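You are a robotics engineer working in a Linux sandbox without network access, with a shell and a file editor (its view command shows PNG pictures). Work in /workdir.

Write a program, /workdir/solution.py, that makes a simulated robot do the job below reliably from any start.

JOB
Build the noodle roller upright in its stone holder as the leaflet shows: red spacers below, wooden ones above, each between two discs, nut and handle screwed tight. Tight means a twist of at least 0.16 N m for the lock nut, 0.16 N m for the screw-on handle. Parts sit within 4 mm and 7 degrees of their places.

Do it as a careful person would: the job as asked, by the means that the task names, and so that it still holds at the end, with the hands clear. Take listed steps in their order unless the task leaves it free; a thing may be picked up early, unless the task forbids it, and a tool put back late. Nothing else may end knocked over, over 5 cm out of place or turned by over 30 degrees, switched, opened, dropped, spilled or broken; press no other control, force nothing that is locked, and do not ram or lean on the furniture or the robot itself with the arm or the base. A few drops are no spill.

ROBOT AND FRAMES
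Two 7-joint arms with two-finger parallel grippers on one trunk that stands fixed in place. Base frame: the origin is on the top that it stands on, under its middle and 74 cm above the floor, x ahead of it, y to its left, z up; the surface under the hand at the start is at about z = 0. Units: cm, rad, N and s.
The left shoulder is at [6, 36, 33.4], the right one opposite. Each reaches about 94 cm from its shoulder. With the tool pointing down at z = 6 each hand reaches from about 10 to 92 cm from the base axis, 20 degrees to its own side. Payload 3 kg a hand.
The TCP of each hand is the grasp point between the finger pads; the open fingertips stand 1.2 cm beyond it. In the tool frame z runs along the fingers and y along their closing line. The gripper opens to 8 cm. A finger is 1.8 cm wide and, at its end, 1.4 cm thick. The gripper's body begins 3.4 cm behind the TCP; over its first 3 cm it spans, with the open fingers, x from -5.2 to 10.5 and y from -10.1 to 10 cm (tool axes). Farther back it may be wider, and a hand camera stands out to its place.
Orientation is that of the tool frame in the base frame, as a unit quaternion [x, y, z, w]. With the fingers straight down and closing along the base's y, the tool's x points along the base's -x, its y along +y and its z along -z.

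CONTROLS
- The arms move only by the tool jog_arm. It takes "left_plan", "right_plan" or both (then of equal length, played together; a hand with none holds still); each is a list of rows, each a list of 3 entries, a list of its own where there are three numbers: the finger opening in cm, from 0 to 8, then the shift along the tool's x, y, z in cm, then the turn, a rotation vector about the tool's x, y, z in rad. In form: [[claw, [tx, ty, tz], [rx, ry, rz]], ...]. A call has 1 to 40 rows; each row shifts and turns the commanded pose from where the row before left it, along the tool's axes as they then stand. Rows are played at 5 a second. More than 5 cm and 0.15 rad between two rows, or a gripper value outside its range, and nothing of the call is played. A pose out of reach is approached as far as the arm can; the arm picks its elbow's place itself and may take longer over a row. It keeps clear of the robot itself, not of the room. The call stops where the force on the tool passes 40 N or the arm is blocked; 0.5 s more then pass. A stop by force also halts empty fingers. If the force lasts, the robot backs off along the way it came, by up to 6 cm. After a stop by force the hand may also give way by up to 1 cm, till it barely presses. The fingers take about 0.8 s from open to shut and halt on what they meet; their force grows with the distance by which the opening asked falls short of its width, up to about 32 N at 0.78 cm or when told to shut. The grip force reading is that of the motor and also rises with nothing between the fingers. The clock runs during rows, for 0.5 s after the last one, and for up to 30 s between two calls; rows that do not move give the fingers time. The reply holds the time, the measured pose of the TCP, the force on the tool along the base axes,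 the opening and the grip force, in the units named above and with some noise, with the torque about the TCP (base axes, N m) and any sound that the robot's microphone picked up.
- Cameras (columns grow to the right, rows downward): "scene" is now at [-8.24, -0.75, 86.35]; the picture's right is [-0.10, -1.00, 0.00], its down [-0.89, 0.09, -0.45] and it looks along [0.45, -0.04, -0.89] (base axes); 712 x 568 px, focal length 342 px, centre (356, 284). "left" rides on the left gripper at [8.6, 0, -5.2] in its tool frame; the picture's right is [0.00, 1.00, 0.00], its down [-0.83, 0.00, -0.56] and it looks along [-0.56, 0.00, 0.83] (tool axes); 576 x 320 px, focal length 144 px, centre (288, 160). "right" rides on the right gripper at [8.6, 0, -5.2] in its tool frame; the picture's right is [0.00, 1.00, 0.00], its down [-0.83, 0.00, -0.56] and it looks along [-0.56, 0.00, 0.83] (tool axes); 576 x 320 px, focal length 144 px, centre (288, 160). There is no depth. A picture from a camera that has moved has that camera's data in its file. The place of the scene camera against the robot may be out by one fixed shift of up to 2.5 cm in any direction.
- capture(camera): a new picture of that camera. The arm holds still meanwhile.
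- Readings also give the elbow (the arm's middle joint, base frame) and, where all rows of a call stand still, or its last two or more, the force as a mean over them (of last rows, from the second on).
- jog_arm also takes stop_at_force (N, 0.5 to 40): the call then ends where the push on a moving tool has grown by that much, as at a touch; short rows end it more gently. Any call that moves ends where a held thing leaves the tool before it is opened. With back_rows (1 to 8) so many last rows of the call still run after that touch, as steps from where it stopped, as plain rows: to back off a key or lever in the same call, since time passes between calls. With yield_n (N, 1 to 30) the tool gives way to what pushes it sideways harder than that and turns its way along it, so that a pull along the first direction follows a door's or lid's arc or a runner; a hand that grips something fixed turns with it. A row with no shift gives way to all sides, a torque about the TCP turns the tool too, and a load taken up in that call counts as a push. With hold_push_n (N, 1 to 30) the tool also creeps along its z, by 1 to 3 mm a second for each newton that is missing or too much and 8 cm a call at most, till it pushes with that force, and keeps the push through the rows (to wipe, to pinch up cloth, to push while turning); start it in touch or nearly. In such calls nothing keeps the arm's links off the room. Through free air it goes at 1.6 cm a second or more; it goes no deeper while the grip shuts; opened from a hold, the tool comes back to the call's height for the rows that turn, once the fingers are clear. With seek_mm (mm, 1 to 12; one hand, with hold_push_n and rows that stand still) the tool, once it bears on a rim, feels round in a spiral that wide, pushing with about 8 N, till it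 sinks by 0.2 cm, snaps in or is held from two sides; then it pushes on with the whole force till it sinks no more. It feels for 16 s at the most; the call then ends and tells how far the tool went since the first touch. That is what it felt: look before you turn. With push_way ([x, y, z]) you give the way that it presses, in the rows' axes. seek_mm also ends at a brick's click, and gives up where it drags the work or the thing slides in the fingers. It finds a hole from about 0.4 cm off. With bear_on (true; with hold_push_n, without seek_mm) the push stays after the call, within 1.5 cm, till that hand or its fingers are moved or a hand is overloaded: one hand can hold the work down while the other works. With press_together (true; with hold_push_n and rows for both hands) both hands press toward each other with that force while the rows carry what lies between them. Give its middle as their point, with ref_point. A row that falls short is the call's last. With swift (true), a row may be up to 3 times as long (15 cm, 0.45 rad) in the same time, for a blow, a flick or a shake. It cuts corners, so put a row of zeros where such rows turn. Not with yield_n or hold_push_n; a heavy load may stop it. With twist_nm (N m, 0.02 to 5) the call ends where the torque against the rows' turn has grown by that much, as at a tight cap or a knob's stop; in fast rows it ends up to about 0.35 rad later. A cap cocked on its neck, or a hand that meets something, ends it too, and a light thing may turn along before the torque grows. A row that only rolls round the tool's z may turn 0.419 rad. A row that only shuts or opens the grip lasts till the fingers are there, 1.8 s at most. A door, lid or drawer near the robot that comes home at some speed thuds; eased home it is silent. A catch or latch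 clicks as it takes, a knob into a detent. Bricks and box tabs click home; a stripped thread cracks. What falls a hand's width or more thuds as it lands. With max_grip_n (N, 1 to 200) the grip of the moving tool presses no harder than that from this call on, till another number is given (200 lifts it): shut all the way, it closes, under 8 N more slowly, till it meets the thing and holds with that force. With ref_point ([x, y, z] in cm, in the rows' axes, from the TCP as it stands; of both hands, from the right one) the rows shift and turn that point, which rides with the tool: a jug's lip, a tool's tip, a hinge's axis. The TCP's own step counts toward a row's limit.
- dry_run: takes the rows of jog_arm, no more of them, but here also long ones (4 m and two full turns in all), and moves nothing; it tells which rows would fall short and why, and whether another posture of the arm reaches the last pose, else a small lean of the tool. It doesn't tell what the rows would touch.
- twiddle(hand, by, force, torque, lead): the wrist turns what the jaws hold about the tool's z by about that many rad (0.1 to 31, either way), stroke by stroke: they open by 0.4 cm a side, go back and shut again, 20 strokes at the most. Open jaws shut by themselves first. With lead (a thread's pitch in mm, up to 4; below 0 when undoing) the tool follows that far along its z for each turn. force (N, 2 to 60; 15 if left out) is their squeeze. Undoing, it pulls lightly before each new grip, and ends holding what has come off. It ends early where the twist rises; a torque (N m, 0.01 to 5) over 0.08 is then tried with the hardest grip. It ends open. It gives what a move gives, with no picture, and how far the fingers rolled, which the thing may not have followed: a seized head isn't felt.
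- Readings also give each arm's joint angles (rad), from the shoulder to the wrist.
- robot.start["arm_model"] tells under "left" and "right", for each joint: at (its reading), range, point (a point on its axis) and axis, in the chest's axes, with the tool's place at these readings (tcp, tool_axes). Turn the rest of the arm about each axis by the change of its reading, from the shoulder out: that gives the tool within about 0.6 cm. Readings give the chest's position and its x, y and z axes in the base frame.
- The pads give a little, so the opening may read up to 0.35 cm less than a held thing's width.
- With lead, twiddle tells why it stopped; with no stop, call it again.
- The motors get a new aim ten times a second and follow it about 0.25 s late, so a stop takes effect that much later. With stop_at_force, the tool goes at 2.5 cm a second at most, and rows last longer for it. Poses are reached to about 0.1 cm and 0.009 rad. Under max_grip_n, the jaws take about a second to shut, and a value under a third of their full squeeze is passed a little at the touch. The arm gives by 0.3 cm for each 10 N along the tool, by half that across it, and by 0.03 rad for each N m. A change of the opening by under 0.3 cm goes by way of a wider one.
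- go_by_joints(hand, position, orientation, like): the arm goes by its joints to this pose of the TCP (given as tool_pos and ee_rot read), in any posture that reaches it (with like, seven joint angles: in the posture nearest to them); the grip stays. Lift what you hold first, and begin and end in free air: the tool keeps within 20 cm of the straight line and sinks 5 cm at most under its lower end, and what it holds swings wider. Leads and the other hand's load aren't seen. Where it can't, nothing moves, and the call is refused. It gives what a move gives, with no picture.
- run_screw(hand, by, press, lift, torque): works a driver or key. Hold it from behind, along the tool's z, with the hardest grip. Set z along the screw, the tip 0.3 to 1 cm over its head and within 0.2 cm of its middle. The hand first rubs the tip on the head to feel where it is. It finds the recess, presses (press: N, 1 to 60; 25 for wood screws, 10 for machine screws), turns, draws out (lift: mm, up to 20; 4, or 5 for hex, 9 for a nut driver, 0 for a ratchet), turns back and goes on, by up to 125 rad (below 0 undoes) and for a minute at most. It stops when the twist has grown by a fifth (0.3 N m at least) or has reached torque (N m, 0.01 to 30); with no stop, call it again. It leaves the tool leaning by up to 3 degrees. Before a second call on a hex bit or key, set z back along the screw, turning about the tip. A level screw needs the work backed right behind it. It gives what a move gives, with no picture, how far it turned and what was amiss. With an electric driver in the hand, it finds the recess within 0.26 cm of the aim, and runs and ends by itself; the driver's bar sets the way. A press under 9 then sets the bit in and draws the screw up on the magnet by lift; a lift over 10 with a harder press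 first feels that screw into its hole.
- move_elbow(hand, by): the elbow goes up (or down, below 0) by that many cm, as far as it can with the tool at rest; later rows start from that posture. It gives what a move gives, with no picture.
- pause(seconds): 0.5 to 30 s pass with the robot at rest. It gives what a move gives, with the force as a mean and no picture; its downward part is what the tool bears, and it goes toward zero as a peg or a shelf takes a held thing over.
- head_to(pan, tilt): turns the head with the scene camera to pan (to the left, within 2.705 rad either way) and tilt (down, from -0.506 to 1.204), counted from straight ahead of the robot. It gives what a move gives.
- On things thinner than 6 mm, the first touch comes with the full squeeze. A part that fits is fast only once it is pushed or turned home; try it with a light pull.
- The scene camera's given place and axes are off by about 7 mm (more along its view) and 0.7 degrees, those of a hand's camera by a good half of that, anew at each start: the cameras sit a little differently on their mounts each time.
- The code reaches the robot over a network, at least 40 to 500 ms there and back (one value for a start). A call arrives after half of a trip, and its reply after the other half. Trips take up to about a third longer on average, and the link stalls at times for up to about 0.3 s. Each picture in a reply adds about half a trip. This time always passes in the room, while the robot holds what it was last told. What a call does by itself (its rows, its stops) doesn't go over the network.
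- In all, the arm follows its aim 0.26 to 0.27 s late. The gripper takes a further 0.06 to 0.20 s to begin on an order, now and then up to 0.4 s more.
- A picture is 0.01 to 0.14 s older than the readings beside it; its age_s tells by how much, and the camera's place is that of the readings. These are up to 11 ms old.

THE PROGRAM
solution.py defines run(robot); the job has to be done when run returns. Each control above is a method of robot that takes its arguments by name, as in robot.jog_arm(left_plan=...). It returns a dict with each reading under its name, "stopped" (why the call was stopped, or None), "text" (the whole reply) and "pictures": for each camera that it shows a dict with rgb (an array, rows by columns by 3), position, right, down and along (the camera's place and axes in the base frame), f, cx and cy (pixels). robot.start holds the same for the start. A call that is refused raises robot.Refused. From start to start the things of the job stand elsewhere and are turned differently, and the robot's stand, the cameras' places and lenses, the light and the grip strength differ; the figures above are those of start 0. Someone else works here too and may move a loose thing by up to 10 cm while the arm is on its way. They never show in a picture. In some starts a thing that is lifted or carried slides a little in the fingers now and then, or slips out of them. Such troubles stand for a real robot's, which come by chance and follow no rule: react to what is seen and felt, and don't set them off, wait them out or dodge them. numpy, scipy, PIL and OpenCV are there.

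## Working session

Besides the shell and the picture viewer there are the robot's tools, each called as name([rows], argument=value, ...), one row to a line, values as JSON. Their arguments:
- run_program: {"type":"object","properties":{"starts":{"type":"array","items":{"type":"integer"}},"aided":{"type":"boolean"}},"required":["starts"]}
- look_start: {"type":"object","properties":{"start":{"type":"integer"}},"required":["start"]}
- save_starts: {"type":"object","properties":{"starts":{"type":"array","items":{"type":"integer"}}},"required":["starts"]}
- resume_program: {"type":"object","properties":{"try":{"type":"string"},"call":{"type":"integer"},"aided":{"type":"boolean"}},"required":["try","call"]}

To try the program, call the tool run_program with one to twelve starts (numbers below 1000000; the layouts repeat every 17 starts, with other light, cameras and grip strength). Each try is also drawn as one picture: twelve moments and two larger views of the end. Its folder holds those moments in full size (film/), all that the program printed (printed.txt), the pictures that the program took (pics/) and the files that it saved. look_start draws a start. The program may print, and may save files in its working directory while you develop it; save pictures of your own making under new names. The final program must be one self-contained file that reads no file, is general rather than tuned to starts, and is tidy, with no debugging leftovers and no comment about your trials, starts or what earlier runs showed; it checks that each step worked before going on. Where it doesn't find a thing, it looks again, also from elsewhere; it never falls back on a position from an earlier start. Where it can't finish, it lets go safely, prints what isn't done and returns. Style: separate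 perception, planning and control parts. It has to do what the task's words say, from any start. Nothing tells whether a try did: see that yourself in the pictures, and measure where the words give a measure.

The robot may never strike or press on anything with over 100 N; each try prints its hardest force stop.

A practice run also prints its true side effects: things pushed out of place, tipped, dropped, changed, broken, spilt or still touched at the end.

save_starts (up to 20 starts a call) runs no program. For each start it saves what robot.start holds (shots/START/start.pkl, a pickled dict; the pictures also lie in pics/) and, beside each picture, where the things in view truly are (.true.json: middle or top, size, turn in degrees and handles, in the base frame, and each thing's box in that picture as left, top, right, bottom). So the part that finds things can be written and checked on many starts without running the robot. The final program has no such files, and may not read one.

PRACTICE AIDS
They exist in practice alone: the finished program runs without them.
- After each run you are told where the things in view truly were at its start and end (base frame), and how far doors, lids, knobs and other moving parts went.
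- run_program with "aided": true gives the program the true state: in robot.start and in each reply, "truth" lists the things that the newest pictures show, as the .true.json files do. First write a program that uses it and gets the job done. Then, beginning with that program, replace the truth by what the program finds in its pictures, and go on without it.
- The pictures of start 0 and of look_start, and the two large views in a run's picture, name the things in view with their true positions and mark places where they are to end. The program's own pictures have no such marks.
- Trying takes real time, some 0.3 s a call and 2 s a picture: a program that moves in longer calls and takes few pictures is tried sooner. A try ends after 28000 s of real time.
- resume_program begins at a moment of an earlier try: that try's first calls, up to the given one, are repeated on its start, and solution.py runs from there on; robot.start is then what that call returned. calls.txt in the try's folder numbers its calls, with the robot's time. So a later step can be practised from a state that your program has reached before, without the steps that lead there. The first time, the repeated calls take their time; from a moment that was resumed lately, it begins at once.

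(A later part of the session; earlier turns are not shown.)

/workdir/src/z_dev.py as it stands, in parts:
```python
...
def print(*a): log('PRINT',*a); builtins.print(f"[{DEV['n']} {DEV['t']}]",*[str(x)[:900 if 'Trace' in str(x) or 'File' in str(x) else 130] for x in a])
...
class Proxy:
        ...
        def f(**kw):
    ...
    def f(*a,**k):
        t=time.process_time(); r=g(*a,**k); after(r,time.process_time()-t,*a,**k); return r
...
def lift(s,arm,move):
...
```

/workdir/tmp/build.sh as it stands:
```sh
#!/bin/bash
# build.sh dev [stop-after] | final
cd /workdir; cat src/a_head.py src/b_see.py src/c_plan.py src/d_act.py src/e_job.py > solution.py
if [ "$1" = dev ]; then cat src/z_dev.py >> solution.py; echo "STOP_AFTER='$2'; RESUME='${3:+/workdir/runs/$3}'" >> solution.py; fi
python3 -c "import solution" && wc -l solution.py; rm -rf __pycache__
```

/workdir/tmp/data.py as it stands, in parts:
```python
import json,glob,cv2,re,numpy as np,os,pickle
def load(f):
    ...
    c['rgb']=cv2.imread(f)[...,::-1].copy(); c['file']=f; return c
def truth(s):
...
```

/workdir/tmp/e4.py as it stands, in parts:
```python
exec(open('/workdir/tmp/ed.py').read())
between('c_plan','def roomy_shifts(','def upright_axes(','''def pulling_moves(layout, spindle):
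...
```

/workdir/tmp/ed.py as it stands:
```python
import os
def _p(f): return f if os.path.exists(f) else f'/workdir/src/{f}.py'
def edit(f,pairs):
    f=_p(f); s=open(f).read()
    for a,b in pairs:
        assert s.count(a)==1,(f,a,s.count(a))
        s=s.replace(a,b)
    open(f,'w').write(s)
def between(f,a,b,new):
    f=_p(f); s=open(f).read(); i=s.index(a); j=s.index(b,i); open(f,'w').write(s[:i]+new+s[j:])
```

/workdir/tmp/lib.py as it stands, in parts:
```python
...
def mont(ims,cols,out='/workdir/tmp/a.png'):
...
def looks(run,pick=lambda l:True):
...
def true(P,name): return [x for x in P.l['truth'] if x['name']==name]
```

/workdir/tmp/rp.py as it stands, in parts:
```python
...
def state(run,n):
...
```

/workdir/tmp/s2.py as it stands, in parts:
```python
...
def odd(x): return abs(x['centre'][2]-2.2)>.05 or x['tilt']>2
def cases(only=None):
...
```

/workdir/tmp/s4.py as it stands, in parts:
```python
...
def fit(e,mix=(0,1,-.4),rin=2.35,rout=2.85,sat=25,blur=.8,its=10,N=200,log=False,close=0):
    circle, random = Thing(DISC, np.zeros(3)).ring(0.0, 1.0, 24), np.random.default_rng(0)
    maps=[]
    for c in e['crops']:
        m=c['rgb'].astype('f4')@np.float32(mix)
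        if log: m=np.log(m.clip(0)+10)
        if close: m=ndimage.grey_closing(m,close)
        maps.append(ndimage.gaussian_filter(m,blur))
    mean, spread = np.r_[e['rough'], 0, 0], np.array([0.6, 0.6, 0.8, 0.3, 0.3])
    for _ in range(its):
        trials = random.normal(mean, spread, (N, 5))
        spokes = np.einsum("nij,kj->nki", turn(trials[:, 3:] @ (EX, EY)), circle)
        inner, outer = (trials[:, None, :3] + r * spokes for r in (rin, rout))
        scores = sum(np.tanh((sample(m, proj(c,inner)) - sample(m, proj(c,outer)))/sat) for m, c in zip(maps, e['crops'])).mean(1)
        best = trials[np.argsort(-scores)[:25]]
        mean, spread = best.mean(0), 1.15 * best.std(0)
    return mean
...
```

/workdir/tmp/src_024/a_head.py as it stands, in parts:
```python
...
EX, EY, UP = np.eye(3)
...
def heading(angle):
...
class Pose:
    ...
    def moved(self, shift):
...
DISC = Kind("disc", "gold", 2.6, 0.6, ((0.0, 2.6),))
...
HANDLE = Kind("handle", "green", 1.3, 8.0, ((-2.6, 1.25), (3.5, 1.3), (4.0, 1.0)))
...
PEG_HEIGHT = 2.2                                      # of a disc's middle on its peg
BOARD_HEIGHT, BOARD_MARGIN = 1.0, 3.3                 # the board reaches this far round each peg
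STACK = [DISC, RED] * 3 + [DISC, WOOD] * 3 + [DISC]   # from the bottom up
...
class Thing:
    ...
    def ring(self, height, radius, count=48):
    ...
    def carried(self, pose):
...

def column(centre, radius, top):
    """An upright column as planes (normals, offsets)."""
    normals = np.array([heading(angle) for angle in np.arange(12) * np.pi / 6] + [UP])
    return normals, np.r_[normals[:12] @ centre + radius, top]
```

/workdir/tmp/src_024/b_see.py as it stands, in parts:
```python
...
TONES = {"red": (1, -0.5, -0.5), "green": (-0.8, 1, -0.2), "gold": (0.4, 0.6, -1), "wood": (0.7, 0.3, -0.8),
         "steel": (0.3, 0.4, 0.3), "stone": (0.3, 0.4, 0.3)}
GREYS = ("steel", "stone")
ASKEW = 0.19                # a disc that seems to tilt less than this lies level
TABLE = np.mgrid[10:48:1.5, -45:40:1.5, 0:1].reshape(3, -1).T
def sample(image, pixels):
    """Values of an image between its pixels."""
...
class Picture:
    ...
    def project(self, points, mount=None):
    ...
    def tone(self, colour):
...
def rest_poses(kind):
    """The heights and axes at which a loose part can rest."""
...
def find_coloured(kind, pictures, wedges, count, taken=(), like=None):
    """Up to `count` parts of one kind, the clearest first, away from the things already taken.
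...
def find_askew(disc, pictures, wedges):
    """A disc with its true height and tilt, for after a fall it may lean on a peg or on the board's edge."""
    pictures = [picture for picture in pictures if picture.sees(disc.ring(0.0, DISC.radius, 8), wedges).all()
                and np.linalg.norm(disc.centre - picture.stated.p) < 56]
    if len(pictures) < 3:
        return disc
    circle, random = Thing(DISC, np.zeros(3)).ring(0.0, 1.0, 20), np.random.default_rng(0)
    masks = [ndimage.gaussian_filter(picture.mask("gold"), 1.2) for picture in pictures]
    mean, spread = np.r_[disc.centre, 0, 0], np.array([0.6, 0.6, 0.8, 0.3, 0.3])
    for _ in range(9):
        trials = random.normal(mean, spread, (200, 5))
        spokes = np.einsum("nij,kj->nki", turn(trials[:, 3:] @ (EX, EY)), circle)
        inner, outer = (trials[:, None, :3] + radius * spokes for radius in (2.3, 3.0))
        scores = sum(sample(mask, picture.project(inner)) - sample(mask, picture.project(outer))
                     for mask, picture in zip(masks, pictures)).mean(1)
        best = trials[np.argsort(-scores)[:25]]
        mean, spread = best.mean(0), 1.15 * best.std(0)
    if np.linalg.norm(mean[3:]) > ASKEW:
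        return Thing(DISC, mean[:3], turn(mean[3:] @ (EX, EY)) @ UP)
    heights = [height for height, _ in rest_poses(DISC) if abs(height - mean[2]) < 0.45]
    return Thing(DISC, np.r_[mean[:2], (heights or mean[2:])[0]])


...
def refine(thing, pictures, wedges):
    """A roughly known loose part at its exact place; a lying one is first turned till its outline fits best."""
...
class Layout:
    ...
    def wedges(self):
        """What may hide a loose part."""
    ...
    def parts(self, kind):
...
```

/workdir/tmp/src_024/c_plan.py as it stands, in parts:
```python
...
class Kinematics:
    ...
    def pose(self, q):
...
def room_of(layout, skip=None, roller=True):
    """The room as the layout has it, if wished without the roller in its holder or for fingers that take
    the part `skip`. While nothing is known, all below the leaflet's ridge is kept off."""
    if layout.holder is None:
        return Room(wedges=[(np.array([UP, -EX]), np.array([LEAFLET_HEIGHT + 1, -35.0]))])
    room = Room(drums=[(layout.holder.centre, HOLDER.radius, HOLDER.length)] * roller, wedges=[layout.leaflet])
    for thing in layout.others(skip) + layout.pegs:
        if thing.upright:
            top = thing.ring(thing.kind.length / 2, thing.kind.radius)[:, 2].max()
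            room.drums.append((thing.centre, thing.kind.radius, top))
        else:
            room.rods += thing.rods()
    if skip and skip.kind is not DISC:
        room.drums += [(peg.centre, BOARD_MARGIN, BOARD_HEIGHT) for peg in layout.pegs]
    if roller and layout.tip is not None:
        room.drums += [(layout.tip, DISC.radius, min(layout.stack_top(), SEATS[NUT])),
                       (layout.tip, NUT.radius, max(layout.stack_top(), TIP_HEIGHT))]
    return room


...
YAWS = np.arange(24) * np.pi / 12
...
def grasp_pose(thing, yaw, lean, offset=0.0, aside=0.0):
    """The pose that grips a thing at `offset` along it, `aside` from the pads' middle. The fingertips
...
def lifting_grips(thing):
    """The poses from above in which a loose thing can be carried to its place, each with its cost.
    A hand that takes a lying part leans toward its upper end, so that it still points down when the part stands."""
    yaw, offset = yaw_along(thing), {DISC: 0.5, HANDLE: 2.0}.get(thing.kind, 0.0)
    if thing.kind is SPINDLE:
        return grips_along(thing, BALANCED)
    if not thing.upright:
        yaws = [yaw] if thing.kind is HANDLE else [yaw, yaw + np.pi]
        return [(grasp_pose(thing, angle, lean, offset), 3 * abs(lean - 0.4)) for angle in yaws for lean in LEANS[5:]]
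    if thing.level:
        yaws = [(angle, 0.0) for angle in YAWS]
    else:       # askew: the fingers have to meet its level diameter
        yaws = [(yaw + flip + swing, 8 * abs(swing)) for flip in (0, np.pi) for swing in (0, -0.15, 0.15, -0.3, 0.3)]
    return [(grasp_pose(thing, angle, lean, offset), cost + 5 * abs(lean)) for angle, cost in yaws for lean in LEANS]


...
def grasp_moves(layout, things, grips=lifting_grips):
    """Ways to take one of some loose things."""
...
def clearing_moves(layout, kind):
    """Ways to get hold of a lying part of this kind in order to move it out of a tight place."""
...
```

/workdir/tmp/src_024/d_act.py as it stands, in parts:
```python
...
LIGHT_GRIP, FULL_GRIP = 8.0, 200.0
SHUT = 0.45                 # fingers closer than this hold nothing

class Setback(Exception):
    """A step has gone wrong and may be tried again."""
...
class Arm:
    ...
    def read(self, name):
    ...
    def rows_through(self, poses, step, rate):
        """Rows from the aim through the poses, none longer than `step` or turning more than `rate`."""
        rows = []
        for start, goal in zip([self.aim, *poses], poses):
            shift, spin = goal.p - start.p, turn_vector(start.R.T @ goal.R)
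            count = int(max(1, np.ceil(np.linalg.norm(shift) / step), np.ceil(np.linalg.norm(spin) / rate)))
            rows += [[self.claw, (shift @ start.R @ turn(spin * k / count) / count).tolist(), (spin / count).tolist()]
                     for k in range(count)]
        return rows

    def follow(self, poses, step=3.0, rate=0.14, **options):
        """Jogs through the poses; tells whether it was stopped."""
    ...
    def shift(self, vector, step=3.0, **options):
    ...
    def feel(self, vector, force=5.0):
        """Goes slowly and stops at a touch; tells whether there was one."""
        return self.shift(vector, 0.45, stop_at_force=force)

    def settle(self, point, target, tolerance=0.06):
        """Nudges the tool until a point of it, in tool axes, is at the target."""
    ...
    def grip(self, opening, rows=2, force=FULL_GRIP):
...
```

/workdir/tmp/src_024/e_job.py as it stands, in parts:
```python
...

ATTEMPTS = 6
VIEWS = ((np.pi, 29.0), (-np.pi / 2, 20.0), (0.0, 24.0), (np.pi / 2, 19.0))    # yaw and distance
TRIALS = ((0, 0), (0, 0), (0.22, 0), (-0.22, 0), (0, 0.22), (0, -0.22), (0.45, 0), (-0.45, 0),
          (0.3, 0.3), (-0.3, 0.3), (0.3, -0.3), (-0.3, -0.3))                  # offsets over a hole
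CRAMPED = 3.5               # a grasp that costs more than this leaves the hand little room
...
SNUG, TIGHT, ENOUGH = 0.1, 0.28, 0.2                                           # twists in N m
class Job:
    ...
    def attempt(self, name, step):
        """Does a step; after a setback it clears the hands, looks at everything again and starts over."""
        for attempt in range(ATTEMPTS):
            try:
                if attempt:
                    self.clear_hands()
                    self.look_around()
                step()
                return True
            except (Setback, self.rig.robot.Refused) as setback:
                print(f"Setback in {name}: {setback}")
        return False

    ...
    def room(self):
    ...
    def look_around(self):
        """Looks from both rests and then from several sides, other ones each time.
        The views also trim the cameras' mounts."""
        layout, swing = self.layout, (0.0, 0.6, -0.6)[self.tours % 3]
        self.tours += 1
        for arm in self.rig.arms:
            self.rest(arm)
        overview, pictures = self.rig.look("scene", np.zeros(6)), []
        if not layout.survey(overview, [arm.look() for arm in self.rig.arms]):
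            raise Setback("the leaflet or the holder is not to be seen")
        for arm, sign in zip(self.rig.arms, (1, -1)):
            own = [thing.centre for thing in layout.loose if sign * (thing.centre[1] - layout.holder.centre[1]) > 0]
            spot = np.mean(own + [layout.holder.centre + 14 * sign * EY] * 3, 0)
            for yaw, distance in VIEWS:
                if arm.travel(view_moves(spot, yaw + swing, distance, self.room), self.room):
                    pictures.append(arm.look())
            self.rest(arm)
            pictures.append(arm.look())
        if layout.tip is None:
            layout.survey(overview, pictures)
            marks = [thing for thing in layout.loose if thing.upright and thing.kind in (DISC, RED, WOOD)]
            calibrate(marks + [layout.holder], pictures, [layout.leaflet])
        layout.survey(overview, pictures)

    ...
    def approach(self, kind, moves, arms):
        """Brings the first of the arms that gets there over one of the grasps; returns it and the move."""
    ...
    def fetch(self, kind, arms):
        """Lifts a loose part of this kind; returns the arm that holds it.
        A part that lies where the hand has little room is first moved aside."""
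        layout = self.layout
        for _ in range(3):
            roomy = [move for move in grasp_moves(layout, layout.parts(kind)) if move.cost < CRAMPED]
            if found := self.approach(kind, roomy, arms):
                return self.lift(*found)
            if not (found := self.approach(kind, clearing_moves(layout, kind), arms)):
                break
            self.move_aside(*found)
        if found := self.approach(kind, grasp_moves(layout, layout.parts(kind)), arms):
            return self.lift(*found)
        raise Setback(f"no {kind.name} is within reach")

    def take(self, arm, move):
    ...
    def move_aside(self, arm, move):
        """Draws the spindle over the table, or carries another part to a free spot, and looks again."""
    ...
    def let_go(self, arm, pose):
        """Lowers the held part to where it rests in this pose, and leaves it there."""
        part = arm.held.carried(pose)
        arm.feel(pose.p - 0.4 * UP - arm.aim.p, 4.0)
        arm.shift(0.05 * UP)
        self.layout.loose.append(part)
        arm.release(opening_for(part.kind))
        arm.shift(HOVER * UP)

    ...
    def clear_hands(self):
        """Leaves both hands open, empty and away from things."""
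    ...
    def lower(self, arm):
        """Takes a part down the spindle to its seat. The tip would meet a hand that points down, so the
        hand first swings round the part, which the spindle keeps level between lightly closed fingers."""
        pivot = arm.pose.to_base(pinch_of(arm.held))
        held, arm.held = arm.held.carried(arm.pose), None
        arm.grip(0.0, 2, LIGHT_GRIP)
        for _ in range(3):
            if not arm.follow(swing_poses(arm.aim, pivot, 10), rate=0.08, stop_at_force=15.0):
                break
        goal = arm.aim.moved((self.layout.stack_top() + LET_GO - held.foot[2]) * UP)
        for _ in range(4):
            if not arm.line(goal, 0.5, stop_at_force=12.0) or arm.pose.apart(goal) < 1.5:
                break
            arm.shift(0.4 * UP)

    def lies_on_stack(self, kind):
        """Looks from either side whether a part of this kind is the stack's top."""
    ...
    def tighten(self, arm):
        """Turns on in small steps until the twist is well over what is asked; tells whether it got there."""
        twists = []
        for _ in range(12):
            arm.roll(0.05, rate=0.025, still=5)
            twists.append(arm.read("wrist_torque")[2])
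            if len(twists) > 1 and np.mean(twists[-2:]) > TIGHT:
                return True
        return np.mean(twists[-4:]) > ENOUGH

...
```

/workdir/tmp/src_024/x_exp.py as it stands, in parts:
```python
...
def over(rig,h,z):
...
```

```bash
cd /workdir; python3 - <<'EOF'
import json
for x in json.load(open([f for f in __import__('glob').glob('shots/4/pics/*scene*.true.json')][0])):
    if isinstance(x,dict) and x.get('name') in('peg board','fluted disc'): print(x)
EOF
sed -n '143,147p' runs/024_start2/calls.txt | cut -c1-200
cat > solution.py <<'EOF'
import numpy as np
from scipy.spatial.transform import Rotation
def run(robot):
    r=robot.start; R=Rotation.from_quat(r['right_ee_rot']).as_matrix(); S=[0,0,0]
    print(r['right_tool_pos'],r['right_grip_width'],R[:,2].round(2))
    for k in range(16):
        r=robot.jog_arm(right_plan=[[0.0,(np.array([0,0,-.2])@R).tolist(),S]]+[[0.0,S,S]]*4)
        print(r['right_tool_pos'],r['right_wrist_force'],r['right_grip_width'],r['stopped'] and r['stopped'][:40],[x['centre']+[x['tilt']] for x in r.get('truth',[]) if x['centre'][2]>8])
        if k%2: 
            r=robot.capture(camera='right'); print('   ',[(x['name'][:6],x['centre'],x['tilt']) for x in r.get('truth',[]) if x['centre'][2]>8 and x['name']!='leaflet'])
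EOF
```

```text
143 341.6 s jog_arm
144 343.1 s jog_arm
145 344.2 s jog_arm
146 346.1 s jog_arm
147 349.6 s jog_arm
```

```bash
cd /workdir; grep "^\[14[3-5] " runs/024_start2/log.txt | cut -c1-60; sed -n '134,141p' runs/024_start2/calls.txt; python3 - <<'EOF'
import json,glob
d=json.load(open(glob.glob('shots/4/pics/*scene*.true.json')[0])); print(str(d)[:700])
import pickle
for l in pickle.load(open('runs/024_start21/looks.pkl','rb')):
    b=[x for x in l['truth'] if x['name']=='peg board']
    if b: print(b); break
EOF
```

```text
[143 326.8]   r jog 2  [36.52, -18.67, 26.47] F [-0.7, -0.2,
[144 331.7]   r jog 21 {'stop_at_force': 15.0} [36.35, -18.0
[145 333.8]   r jog 34 {'stop_at_force': 12.0} [36.39, -18.1
134 323.5 s jog_arm
135 325.6 s jog_arm
136 326.8 s jog_arm
137 331.7 s jog_arm
138 333.8 s jog_arm
139 334.9 s jog_arm
140 338.1 s jog_arm
141 339.2 s jog_arm
{'time_s': 0.0, 'things': [{'name': 'roller spindle', 'centre': [14.6, 6.0, 1.0], 'size': [2.6, 2.6, 26.4], 'yaw': -167.0, 'tilt': 93, 'foot_top_z': [-1.1, 3.2], 'box': [281, 324, 353, 381]}, {'name': 'fluted disc', 'centre': [25.5, -26.1, 2.2], 'size': [5.2, 5.2, 0.6], 'yaw': -69.0, 'tilt': 0, 'foot_top_z': [1.9, 2.5], 'box': [400, 287, 416, 302]}, {'name': 'short spacer', 'centre': [31.3, 3.5, 0.6], 'size': [2.8, 2.8, 1.3], 'yaw': -91.0, 'tilt': 0, 'foot_top_z': [0.0, 1.3], 'box': [313, 296, 322, 305]}, {'name': 'fluted disc', 'centre': [28.6, -33.7, 2.2], 'size': [5.2, 5.2, 0.6], 'yaw': -69.0, 'tilt': 0, 'foot_top_z': [1.9, 2.5], 'box': [419, 275, 434, 289]}, {'name': 'short spacer', 'cen
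[{'name': 'peg board', 'centre': [33.5, -35.6, 1.2], 'size': [31.0, 14.4, 2.4], 'yaw': -68.0, 'tilt': 0, 'foot_top_z': [0.0, 2.4]}]
```

resume_program(try="024_start2", call=137, aided=true)

```text
start 2: the program ran to its end; ended at 355 s after 24 calls; force stops 0; side effects: nr spindle is still touched; nr disc3 is still touched; picture: runs/025_start2/film.png
truly, at the start (base frame, cm): roller spindle middle [14.7, 0.4, 1.0], turned 154.0 degrees; fluted disc middle [29.5, -29.3, 2.2], turned -98.0 degrees; short spacer middle [36.6, -7.3, 0.6], turned -112.0 degrees; fluted disc middle [28.4, -37.4, 2.2], turned -98.0 degrees; short spacer middle [29.5, 3.3, 0.6], turned -99.0 degrees; fluted disc middle [27.3, -45.5, 2.2], turned -98.0 degrees; short spacer middle [34.6, 1.4, 0.6], turned -88.0 degrees; fluted disc middle [26.2, -53.7, 2.2], turned -98.0 degrees; long spacer middle [22.9, -9.8, 1.3], turned -75.0 degrees; fluted disc middle [36.9, -34.4, 2.2], turned -98.0 degrees; long spacer middle [45.9, -4.7, 1.3], turned 142.0 degrees; fluted disc middle [35.8, -42.6, 2.2], turned -98.0 degrees; long spacer middle [45.6, 4.5, 1.3], turned -59.0 degrees; fluted disc middle [34.7, -50.7, 2.2], turned -98.0 degrees; lock nut middle [23.3, 14.2, 0.6], turned -97.0 degrees; screw-on handle middle [51.5, 15.8, 4.0], turned 49.0 degrees
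truly, at the end (base frame, cm): roller spindle middle [36.0, -18.7, 14.2], turned -108.0 degrees; fluted disc middle [29.5, -29.3, 2.2], turned -98.0 degrees; short spacer middle [36.6, -7.3, 0.6], turned -112.0 degrees; fluted disc middle [28.4, -37.4, 2.2], turned -98.0 degrees; short spacer middle [29.5, 3.3, 0.6], turned -99.0 degrees; fluted disc middle [27.3, -45.5, 2.2], turned -98.0 degrees; short spacer middle [34.6, 1.4, 0.6], turned -88.0 degrees; fluted disc middle [35.6, -18.9, 24.2], turned 143.0 degrees; long spacer middle [22.9, -9.8, 1.3], turned -75.0 degrees; fluted disc middle [36.9, -34.4, 2.2], turned -98.0 degrees; long spacer middle [45.9, -4.7, 1.3], turned 142.0 degrees; fluted disc middle [35.8, -42.6, 2.2], turned -98.0 degrees; long spacer middle [45.6, 4.5, 1.3], turned -59.0 degrees; fluted disc middle [34.7, -50.7, 2.2], turned -98.0 degrees; lock nut middle [23.3, 14.2, 0.6], turned -97.0 degrees; screw-on handle middle [51.5, 15.8, 4.0], turned 49.0 degrees
[36.36, -18.01, 26.13] 4.96 [ 0.25 -0.95 -0.21]
[36.36, -18.02, 25.82] [-0.6, 0.3, 0.3] 4.96 None [[36.5, -18.5, 14.2, 0], [36.5, -18.4, 25.7, 18]]
[36.4, -18.01, 25.61] [0.2, -0.7, 0.0] 4.96 None [[36.5, -18.5, 14.2, 0], [36.5, -18.4, 25.5, 18]]
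    [('roller', [36.5, -18.5, 14.2], 0), ('fluted', [36.5, -18.4, 25.4], 18)]
[36.39, -18.0, 25.4] [0.6, -0.3, 1.3] 4.96 None [[36.5, -18.5, 14.2, 0], [36.5, -18.4, 25.2, 18]]
[36.39, -18.0, 25.19] [0.5, 0.2, 0.3] 4.96 None [[36.5, -18.5, 14.2, 0], [36.5, -18.4, 25.0, 18]]
    [('roller', [36.5, -18.5, 14.2], 0), ('fluted', [36.5, -18.4, 25.0], 18)]
[36.39, -18.01, 25.03] [-0.1, 0.1, 0.6] 4.96 None [[36.5, -18.5, 14.2, 0], [36.5, -18.4, 24.9, 18]]
[36.36, -18.12, 24.82] [-0.2, -0.5, 0.1] 4.97 None [[36.5, -18.5, 14.2, 0], [36.5, -18.5, 24.7, 17]]
    [('roller', [36.5, -18.5, 14.2], 0), ('fluted', [36.5, -18.5, 24.7], 17)]
[36.39, -18.02, 24.6] [0.1, 0.7, -0.9] 4.97 None [[36.5, -18.5, 14.2, 0], [36.5, -18.4, 24.4, 17]]
[36.38, -18.03, 24.46] [-0.5, 1.0, -0.1] 4.97 None [[36.5, -18.5, 14.2, 0], [36.5, -18.4, 24.3, 17]]
    [('roller', [36.5, -18.5, 14.2], 0), ('fluted', [36.5, -18.4, 24.3], 17)]
[36.36, -18.04, 24.28] [0.1, -0.3, 1.8] 4.97 None [[36.5, -18.5, 14.2, 0], [36.5, -18.4, 24.1, 17]]
[36.38, -18.01, 24.1] [-0.2, -0.1, 3.1] 4.88 None [[36.5, -18.5, 14.2, 0], [36.5, -18.4, 24.1, 19]]
    [('roller', [36.5, -18.5, 14.2], 0), ('fluted', [36.5, -18.4, 24.0], 19)]
[36.37, -17.99, 23.75] [0.3, -0.1, -1.0] 4.72 None [[36.4, -18.5, 14.2, 0], [36.4, -18.5, 24.0, 19]]
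[36.32, -18.14, 23.55] [1.1, 0.6, -2.4] 4.25 stopped in row 3 (right hand): the held  [[36.3, -18.6, 14.2, 1], [36.1, -18.7, 24.1, 19]]
    [('roller', [36.3, -18.6, 14.3], 1), ('fluted', [36.1, -18.7, 24.2], 20)]
[36.27, -18.14, 23.39] [0.9, -0.1, -1.9] 3.61 None [[36.1, -18.7, 14.3, 2], [35.8, -18.8, 24.2, 20]]
[36.37, -18.07, 23.19] [1.3, 1.0, -3.4] 2.94 None [[36.0, -18.7, 14.2, 3], [35.6, -18.9, 24.2, 18]]
    [('roller', [36.0, -18.7, 14.2], 3), ('fluted', [35.6, -19.0, 24.2], 18)]
[36.31, -18.04, 23.06] [0.9, 1.9, 0.7] 2.91 None [[36.0, -18.7, 14.2, 3], [35.5, -18.9, 24.2, 18]]
[36.34, -18.04, 22.94] [0.6, 0.5, 3.7] 2.86 None [[36.0, -18.7, 14.2, 3], [35.6, -18.9, 24.2, 20]]
    [('roller', [36.0, -18.7, 14.2], 3), ('fluted', [35.6, -18.9, 24.2], 20)]
```

```bash
cd /workdir; cat > solution.py <<'EOF'
import numpy as np
from scipy.spatial.transform import Rotation
def run(robot):
    r=robot.start; R=Rotation.from_quat(r['right_ee_rot']).as_matrix(); S=[0,0,0]
    def show(r): 
        c=robot.capture(camera='right'); print(r['right_tool_pos'],r['right_wrist_force'],r['right_grip_width'],r['stopped'] and r['stopped'][:40],[(x['centre'],x['tilt']) for x in c.get('truth',[]) if x['centre'][2]>8 and x['name']!='leaflet'])
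    show(r)
    for a in (.3,-.1,-.1,-.1):
        n=int(abs(a)/.07)+1; show(robot.jog_arm(right_plan=[[0.0,S,[0,a/n,0]]]*n+[[0.0,S,S]],ref_point=[0,0,.5]))
    for k in range(4):
        show(robot.jog_arm(right_plan=[[0.0,(np.array([0,0,-.5])@R).tolist(),S]]*3+[[0.0,S,S]],stop_at_force=12))
EOF
```

```text
(no output)
```

resume_program(try="024_start2", call=137, aided=true)

```text
start 2: the program ran to its end; ended at 339 s after 17 calls; force stops 0; side effects: nr disc3 is still touched; picture: runs/026_start2/film.png
truly, at the start (base frame, cm): roller spindle middle [14.7, 0.4, 1.0], turned 154.0 degrees; fluted disc middle [29.5, -29.3, 2.2], turned -98.0 degrees; short spacer middle [36.6, -7.3, 0.6], turned -112.0 degrees; fluted disc middle [28.4, -37.4, 2.2], turned -98.0 degrees; short spacer middle [29.5, 3.3, 0.6], turned -99.0 degrees; fluted disc middle [27.3, -45.5, 2.2], turned -98.0 degrees; short spacer middle [34.6, 1.4, 0.6], turned -88.0 degrees; fluted disc middle [26.2, -53.7, 2.2], turned -98.0 degrees; long spacer middle [22.9, -9.8, 1.3], turned -75.0 degrees; fluted disc middle [36.9, -34.4, 2.2], turned -98.0 degrees; long spacer middle [45.9, -4.7, 1.3], turned 142.0 degrees; fluted disc middle [35.8, -42.6, 2.2], turned -98.0 degrees; long spacer middle [45.6, 4.5, 1.3], turned -59.0 degrees; fluted disc middle [34.7, -50.7, 2.2], turned -98.0 degrees; lock nut middle [23.3, 14.2, 0.6], turned -97.0 degrees; screw-on handle middle [51.5, 15.8, 4.0], turned 49.0 degrees
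truly, at the end (base frame, cm): roller spindle middle [36.6, -18.4, 14.3], turned -110.0 degrees; fluted disc middle [29.5, -29.3, 2.2], turned -98.0 degrees; short spacer middle [36.6, -7.3, 0.6], turned -112.0 degrees; fluted disc middle [28.4, -37.4, 2.2], turned -98.0 degrees; short spacer middle [29.5, 3.3, 0.6], turned -99.0 degrees; fluted disc middle [27.3, -45.5, 2.2], turned -98.0 degrees; short spacer middle [34.6, 1.4, 0.6], turned -88.0 degrees; fluted disc middle [36.8, -18.3, 25.4], turned 139.0 degrees; long spacer middle [22.9, -9.8, 1.3], turned -75.0 degrees; fluted disc middle [36.9, -34.4, 2.2], turned -98.0 degrees; fluted disc middle [35.8, -42.6, 2.2], turned -98.0 degrees; long spacer middle [45.6, 4.5, 1.3], turned -59.0 degrees; fluted disc middle [34.7, -50.7, 2.2], turned -98.0 degrees; lock nut middle [23.3, 14.2, 0.6], turned -97.0 degrees; screw-on handle middle [51.5, 15.8, 4.0], turned 49.0 degrees; stone holder middle [36.5, -18.5, 2.5], turned -90.0 degrees
[36.36, -18.01, 26.13] [-0.2, 0.8, 0.0] 4.96 None [([36.5, -18.5, 14.2], 0), ([36.5, -18.4, 25.9], 18)]
[36.39, -18.0, 25.91] [0.1, 0.4, -0.4] 4.91 None [([36.5, -18.5, 14.2], 0), ([36.5, -18.4, 25.8], 20)]
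[36.46, -18.02, 26.09] [0.7, 0.8, 5.6] 4.15 stopped in row 3 (right hand): the held  [([36.7, -18.4, 14.2], 1), ([37.0, -18.3, 25.7], 25)]
[36.5, -17.98, 26.13] [1.3, 1.0, 7.1] 3.93 None [([36.7, -18.4, 14.2], 1), ([37.0, -18.2, 25.7], 26)]
[36.36, -17.96, 26.14] [0.8, -0.2, 4.4] 3.93 None [([36.7, -18.4, 14.2], 1), ([36.8, -18.2, 25.6], 26)]
[36.54, -18.0, 26.04] [1.0, 0.0, 2.1] 3.84 stopped in row 3 (right hand): the force [([36.7, -18.3, 14.2], 2), ([37.0, -18.2, 25.5], 27)]
[36.59, -18.11, 25.91] [2.3, 0.4, 0.4] 3.68 stopped in row 3 (right hand): the force [([36.7, -18.4, 14.5], 1), ([36.9, -18.3, 25.6], 31)]
[36.54, -18.12, 25.58] [2.3, 0.2, 0.1] 3.66 stopped in row 3 (right hand): the force [([36.6, -18.4, 14.3], 1), ([36.8, -18.3, 25.4], 30)]
[36.55, -18.07, 25.55] [3.2, -0.7, -0.3] 3.68 stopped in row 3 (right hand): the force [([36.6, -18.4, 14.4], 1), ([36.7, -18.3, 25.4], 31)]
```

```bash
cd /workdir; ls runs/026_start2/pics | head -30; cd tmp; python3 - <<'EOF'
from lib import *
fs=sorted(glob.glob('/workdir/runs/026_start2/pics/*right.png'))[-9:]
mont([cv2.resize(cv2.imread(f)[70:230,188:388],None,fx=2,fy=2,interpolation=cv2.INTER_CUBIC) for f in fs[:6]],3)
EOF
```

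```text
168_right.json
168_right.png
170_right.json
170_right.png
172_right.json
172_right.png
174_right.json
174_right.png
176_right.json
176_right.png
178_right.json
178_right.png
180_right.json
180_right.png
182_right.json
182_right.png
185_right.json
185_right.png
```

View /workdir/tmp/a.png

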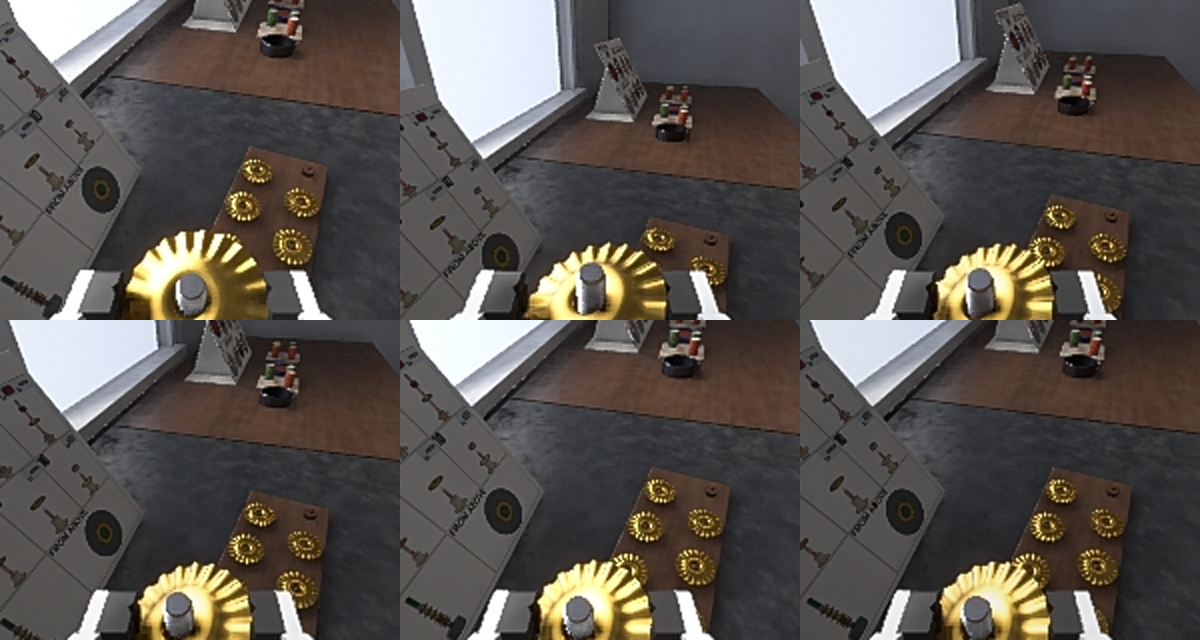

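```bash
cd /workdir; cat > tmp/e1.py <<'EOF'
exec(open('/workdir/tmp/ed.py').read())
edit('a_head',[("BOARD_HEIGHT, BOARD_MARGIN = 1.0, 3.3                 # the board reaches this far round each peg",
"BOARD_HEIGHT, BOARD_MARGIN = 1.0, 3.2                 # the board reaches this far beyond the outer pegs"),
('''def column(centre, radius, top):''','''def board_wedge(pegs):
    """The board that carries the pegs as planes (normals, offsets)."""
    places = np.array([peg.centre for peg in pegs])
    yaw = np.radians(cv2.minAreaRect(np.float32(places[:, :2]))[2])
    normals = np.array([heading(yaw + angle) for angle in np.arange(4) * np.pi / 2])
    return np.vstack([normals, UP]), np.r_[(places @ normals.T).max(0) + BOARD_MARGIN, BOARD_HEIGHT]


def column(centre, radius, top):''')])
edit('b_see',[('''"steel": (0.3, 0.4, 0.3), "stone": (0.3, 0.4, 0.3)}''','''"glaring gold": (0, 1, -0.5), "steel": (0.3, 0.4, 0.3), "stone": (0.3, 0.4, 0.3)}'''),
("ASKEW = 0.19 ","ASKEW = 0.12 "),
("    if len(pictures) < 3:\n        return disc","    if len(pictures) < 2:\n        return disc"),
("ring(0.0, 1.0, 20), np.random.default_rng(0)\n    masks = [ndimage.gaussian_filter(picture.mask(\"gold\"), 1.2) for picture in pictures]\n","ring(0.0, 1.0, 24), np.random.default_rng(0)\n"),
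("    for _ in range(9):\n        trials","    for _ in range(10):\n        trials"),
('''        inner, outer = (trials[:, None, :3] + radius * spokes for radius in (2.3, 3.0))
        scores = sum(sample(mask, picture.project(inner)) - sample(mask, picture.project(outer))
                     for mask, picture in zip(masks, pictures)).mean(1)
''','''        inner, outer = (np.array([sample(picture.tone("glaring gold"), picture.project(trials[:, None, :3] + r * spokes))
                                  for picture in pictures]) for r in (DISC.radius - 0.25, DISC.radius + 0.25))
        scores = np.tanh((inner - outer) / 100).mean((0, 2))
'''),
('''    heights = [height for height, _ in rest_poses(DISC) if abs(height - mean[2]) < 0.45]
''','''    heights = [z for z in (PEG_HEIGHT, BOARD_HEIGHT + DISC.length / 2, DISC.length / 2) if abs(z - mean[2]) < 0.25]
''')])
edit('c_plan',[('''    if skip and skip.kind is not DISC:
        room.drums += [(peg.centre, BOARD_MARGIN, BOARD_HEIGHT) for peg in layout.pegs]
''','''    if skip and (skip.kind is not DISC or skip.centre[2] < BOARD_HEIGHT + 0.15):
        room.wedges.append(board_wedge(layout.pegs))
'''),
("{DISC: 0.5, HANDLE: 2.0}","{DISC: 0.2, HANDLE: 2.0}"),
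('''    if thing.level:
        yaws = [(angle, 0.0) for angle in YAWS]
    else:       # askew: the fingers have to meet its level diameter
        yaws = [(yaw + flip + swing, 8 * abs(swing)) for flip in (0, np.pi) for swing in (0, -0.15, 0.15, -0.3, 0.3)]
    return [(grasp_pose(thing, angle, lean, offset), cost + 5 * abs(lean)) for angle, cost in yaws for lean in LEANS]
''','''    if thing.level:
        return [(grasp_pose(thing, angle, lean, offset), 5 * abs(lean)) for angle in YAWS for lean in LEANS]
    return [(grasp_pose(thing, yaw + flip + swing, lean, offset, aside), 8 * abs(swing) + 5 * abs(lean) + abs(aside))
            for flip in (0, np.pi) for swing in (0, -0.15, 0.15, -0.3, 0.3)     # the pads meet its level diameter
            for lean in LEANS for aside in (0, -0.55, 0.55)]
''')])
edit('d_act',[("SHUT = 0.45  ","CREEP = 1.2                 # the last stretch of a move that feels for a touch\nSHUT = 0.45  "),
('''        """Rows from the aim through the poses, none longer than `step` or turning more than `rate`."""
        rows = []
        for start, goal in zip([self.aim, *poses], poses):''','''        """Rows from the aim through the poses, none longer than `step` (one for all poses, or one for each)
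        or turning more than `rate`."""
        rows = []
        for start, goal, longest in zip([self.aim, *poses], poses, np.broadcast_to(step, len(poses))):'''),
("np.linalg.norm(shift) / step)","np.linalg.norm(shift) / longest)"),
('''        """Goes slowly and stops at a touch; tells whether there was one."""
        return self.shift(vector, 0.45, stop_at_force=force)''','''        """Goes slowly, creeping at the end, and stops at a touch; tells whether there was one."""
        shares = (1 - CREEP / max(np.linalg.norm(vector), CREEP), 1)
        return self.follow([self.aim.moved(share * vector) for share in shares], (0.45, 0.2), stop_at_force=force)''')])
edit('e_job',[("ATTEMPTS = 6","ATTEMPTS = 8"),
('''                    self.clear_hands()
                    self.look_around()
''','''                    self.look_around()
'''),
('''"""Does a step; after a setback it clears the hands, looks at everything again and starts over."""''','''"""Does a step; after a setback it looks at everything again and starts over."""'''),
('''        """Looks from both rests and then from several sides, other ones each time.
        The views also trim the cameras' mounts."""''','''        """Clears the hands, looks from both rests and then from several sides, other ones each time.
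        The views also trim the cameras' mounts."""'''),
('''        self.tours += 1
''','''        self.tours += 1
        self.clear_hands()
'''),
('''        """Lifts a loose part of this kind; returns the arm that holds it.
        A part that lies where the hand has little room is first moved aside."""
        layout = self.layout
        for _ in range(3):
            roomy = [move for move in grasp_moves(layout, layout.parts(kind)) if move.cost < CRAMPED]
            if found := self.approach(kind, roomy, arms):
                return self.lift(*found)
            if not (found := self.approach(kind, clearing_moves(layout, kind), arms)):
                break
            self.move_aside(*found)
        if found := self.approach(kind, grasp_moves(layout, layout.parts(kind)), arms):
            return self.lift(*found)
        raise Setback(f"no {kind.name} is within reach")
''','''        """Lifts a loose part of this kind with one of the arms, and returns that arm. A part that lies
        where the hand has little room, or where only another arm gets to it, is first moved aside."""
        layout = self.layout
        for last in (False, False, False, True):
            moves = grasp_moves(layout, layout.parts(kind))
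            helpers = [arm for arm in self.rig.arms if arm not in arms and not self.steadying]
            if found := self.approach(kind, [move for move in moves if move.cost < CRAMPED], arms):
                return self.lift(*found)
            if not last and (found := self.approach(kind, clearing_moves(layout, kind), arms + helpers)):
                self.move_aside(*found)
            elif found := self.approach(kind, moves, arms):
                return self.lift(*found)
            elif found := self.approach(kind, moves, helpers):
                self.move_aside(*found)
            else:
                break
        raise Setback(f"no {kind.name} is within reach")
'''),
('''        """Lowers the held part to where it rests in this pose, and leaves it there."""
        part = arm.held.carried(pose)
        arm.feel(pose.p - 0.4 * UP - arm.aim.p, 4.0)
''','''        """Lowers the held part to where it rests in this pose, and leaves it there. A disc feels for its peg."""
        part = arm.held.carried(pose)
        arm.feel(pose.p - 0.4 * UP - arm.aim.p, 4.0)
        for offset in TRIALS[1:6] if part.kind is DISC else ():
            if arm.pose.p[2] > pose.p[2] + 0.2:
                arm.shift(0.3 * UP)
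                arm.settle(np.zeros(3), pose.p + (*offset, 0.8))
                arm.feel(-1.2 * UP, 4.0)
'''),
('''                break
            arm.shift(0.4 * UP)
''','''                break
            if not arm.claw and arm.width < 2 * held.kind.radius - 0.8:
                arm.grip(1.9, 3)            # the step under the thread has pushed it up: now it rides on the fingers
                goal = goal.moved(0.6 * UP)
            arm.shift(0.4 * UP)
'''),
('''        """Turns on in small steps until the twist is well over what is asked; tells whether it got there."""''',
'''        """Turns on in small steps until the twist is well over what is asked; tells whether it got there.
        Weak fingers slip before that, and then the highest twist that they kept up for a while counts."""'''),
("return np.mean(twists[-4:]) > ENOUGH","return np.convolve(twists, np.ones(3) / 3, \"valid\").max() > ENOUGH")])
EOF
python3 tmp/e1.py; tmp/build.sh dev ""; cd tmp; cat > s6.py <<'EOF'
from s2 import *
for run,g,T,Ps,L in cases(lambda r,g,T: r[:3]=='024' and any(odd(x) for x in T)):
    W=L.wedges(); F=find_coloured(DISC,Ps,W,len(T),[L.holder]); t=time.time()
    L.loose=[x for x in L.loose if x.kind is not DISC]+[refine(d,Ps,W) or d for d in [find_askew(d,Ps,W) for d in F]]; dt=time.time()-t
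    _,K,Q=state(run,max(int(f.split('state')[-1][:-4]) for f in glob.glob(f'/workdir/runs/{run}/state*.pkl') if int(f.split('state')[-1][:-4])<=max(g[0],60)))
    for d in L.parts(DISC):
        x=min(T,key=lambda x:np.linalg.norm(x['centre']-d.centre))
        if odd(x) or not d.level or d.centre[2]!=2.2:
            mv=grasp_moves(L,[d]); print(run,g[0],x['centre'],x['tilt'],'err',d.centre-x['centre'],round(np.degrees(np.arccos(d.axis[2]))),f'{dt:.1f}s moves',len(mv),sorted(round(m.cost,1) for m in mv)[:4],flush=True)
    if len(F)<len(T): print(run,g[0],'missing')
print(board_wedge(L.pegs))
EOF
timeout 500 python3 s6.py
```

```text
2173 solution.py
024_start10 403 [31.2, -37.4, 1.8] 17 err [ 0.16  0.08 -0.03] 15 0.3s moves 603 [np.float64(0.0), np.float64(0.0), np.float64(0.6), np.float64(0.6)]
024_start10 616 [44.3, -49.1, 0.9] 18 err [ 0.16  0.13 -0.1 ] 15 0.1s moves 358 [np.float64(1.8), np.float64(1.8), np.float64(1.8), np.float64(1.8)]
024_start10 655 [44.3, -49.1, 0.9] 18 err [ 0.16  0.12 -0.12] 16 0.1s moves 270 [np.float64(2.0), np.float64(2.0), np.float64(2.6), np.float64(2.6)]
024_start10 695 [44.4, -49.1, 0.9] 18 err [ 0.06  0.16 -0.1 ] 17 0.1s moves 358 [np.float64(1.8), np.float64(1.8), np.float64(1.9), np.float64(1.9)]
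024_start13 351 [33.8, -44.7, 1.9] 18 err [ 0.09  0.04 -0.01] 15 0.4s moves 264 [np.float64(4.2), np.float64(4.2), np.float64(4.4), np.float64(4.4)]
024_start13 422 [33.8, -44.7, 1.9] 18 err [ 0.14  0.03 -0.  ] 15 0.3s moves 264 [np.float64(3.0), np.float64(3.0), np.float64(3.0), np.float64(3.0)]
024_start2 486 [36.3, -46.0, 1.6] 11 err [0.09 0.12 0.  ] 9 0.2s moves 666 [np.float64(0.0), np.float64(0.0), np.float64(0.6), np.float64(0.6)]
024_start2 527 [36.3, -46.9, 1.3] 0 err [0.07 0.04 0.  ] 0 0.2s moves 255 [np.float64(0.0), np.float64(0.0), np.float64(0.0), np.float64(0.0)]
024_start21 323 [41.4, -43.6, 1.9] 19 err [-0.01  0.09  0.11] 14 0.4s moves 687 [np.float64(0.0), np.float64(0.0), np.float64(0.6), np.float64(0.6)]
024_start21 443 [42.1, -46.4, 1.3] 0 err [ 0.08 -0.05  0.  ] 0 0.3s moves 362 [np.float64(0.0), np.float64(0.0), np.float64(0.0), np.float64(0.0)]
024_start21 507 [42.1, -46.4, 1.3] 0 err [ 0.02 -0.04  0.  ] 0 0.3s moves 362 [np.float64(0.0), np.float64(0.0), np.float64(0.0), np.float64(0.0)]
024_start21 562 [40.5, -42.6, 2.4] 29 err [-0.02  0.14  0.03] 25 0.3s moves 717 [np.float64(0.0), np.float64(0.0), np.float64(0.6), np.float64(0.6)]
024_start21 625 [39.4, -45.1, 1.3] 0 err [-0.04 -0.06  0.  ] 0 0.3s moves 321 [np.float64(0.0), np.float64(0.0), np.float64(0.0), np.float64(0.0)]
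024_start3 409 [25.0, -20.1, 2.4] 29 err [-0.07  0.02 -0.1 ] 24 0.4s moves 656 [np.float64(0.0), np.float64(0.0), np.float64(0.6), np.float64(0.6)]
024_start3 507 [45.1, -46.2, 0.3] 180 err [-0.07  0.15  0.  ] 0 0.3s moves 456 [np.float64(0.0), np.float64(0.0), np.float64(0.0), np.float64(0.0)]
024_start3 507 [25.0, -20.1, 2.4] 29 err [-0.04  0.05 -0.08] 27 0.3s moves 632 [np.float64(0.0), np.float64(0.0), np.float64(0.6), np.float64(0.6)]
024_start6 93 [42.7, -39.2, 2.2] 25 err [-0.11  0.07  0.06] 25 0.7s moves 678 [np.float64(0.0), np.float64(0.0), np.float64(0.6), np.float64(0.6)]
024_start9 158 [29.0, -44.5, 1.6] 10 err [-0.12 -0.04 -0.1 ] 14 0.6s moves 606 [np.float64(3.3), np.float64(3.3), np.float64(3.6), np.float64(3.6)]
024_start9 346 [29.0, -44.5, 1.6] 10 err [-0.05  0.    0.01] 11 0.2s moves 646 [np.float64(0.0), np.float64(0.0), np.float64(0.6), np.float64(0.6)]
024_start9 446 [29.0, -44.5, 1.6] 10 err [-0.13 -0.13 -0.05] 12 0.2s moves 643 [np.float64(0.0), np.float64(0.0), np.float64(0.6), np.float64(0.6)]
024_start9 516 [29.0, -44.5, 1.6] 10 err [-0.11 -0.09  0.01] 12 0.2s moves 664 [np.float64(0.0), np.float64(0.0), np.float64(0.6), np.float64(0.6)]
024_start9 516 [35.2, -31.1, 1.3] 0 err [-0.1  -0.06  0.  ] 0 0.2s moves 304 [np.float64(0.0), np.float64(0.0), np.float64(0.0), np.float64(0.0)]
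024_start9 653 [37.0, -45.4, 2.4] 19 err [-0.12 -0.14  0.04] 18 0.1s moves 714 [np.float64(0.0), np.float64(0.0), np.float64(0.6), np.float64(0.6)]
(array([[ 0.15,  0.99,  0.  ],
       [-0.99,  0.15,  0.  ],
       [-0.15, -0.99,  0.  ],
       [ 0.99, -0.15,  0.  ],
       [ 0.  ,  0.  ,  1.  ]]), array([-15.53, -32.39,  46.55,  46.81,   1.  ]))
```

```bash
cd /workdir; ls; wc src/*.py; cat tmp/build.sh; cat tmp/faults.py; ls runs | tail -5
```

```text
log.txt
pics
runs
shots
solution.py
src
start0
tmp
   227   1152   9073 src/a_head.py
   590   3862  31626 src/b_see.py
   533   3956  29563 src/c_plan.py
   178    829   7955 src/d_act.py
   507   2771  25078 src/e_job.py
    90    302   5372 src/kin0.py
    91    345   5900 src/x_exp.py
    65    212   3756 src/x_more.py
   137    564   9230 src/z_dev.py
  2418  13993 127553 total
#!/bin/bash
# build.sh dev [stop-after] | final
cd /workdir; cat src/a_head.py src/b_see.py src/c_plan.py src/d_act.py src/e_job.py > solution.py
if [ "$1" = dev ]; then cat src/z_dev.py >> solution.py; echo "STOP_AFTER='$2'; RESUME='${3:+/workdir/runs/$3}'" >> solution.py; fi
python3 -c "import solution" && wc -l solution.py; rm -rf __pycache__
FAULTS={7:{(DISC,3):'table',(WOOD,1):'tilt',(WOOD,0):'aside',(HANDLE,1):'tilt'},
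 2:{(WOOD,3):'tilt',(DISC,7):'lift',(NUT,1):'flip',(RED,1):'air'},
 3:{(RED,3):'tilt',(RED,0):'aside',(DISC,5):'lift',(HANDLE,1):'tilt',(HANDLE,0):'aside'},
 13:{(DISC,4):'lift',(WOOD,1):'table',(NUT,1):'tip'},
 9:{(DISC,2):'air',(WOOD,1):'air'},
 1:{(SPINDLE,0):'aside',(RED,2):'air',(NUT,1):'air'},
 6:{(DISC,1):'air',(HANDLE,1):'air'},
 8:{(SPINDLE,1):'air',(WOOD,2):'air'},
 10:{(DISC,5):'air',(RED,3):'air'},
 14:{(WOOD,3):'air',(NUT,1):'air'}}
024_start7
024_start8
024_start9
025_start2
026_start2
```

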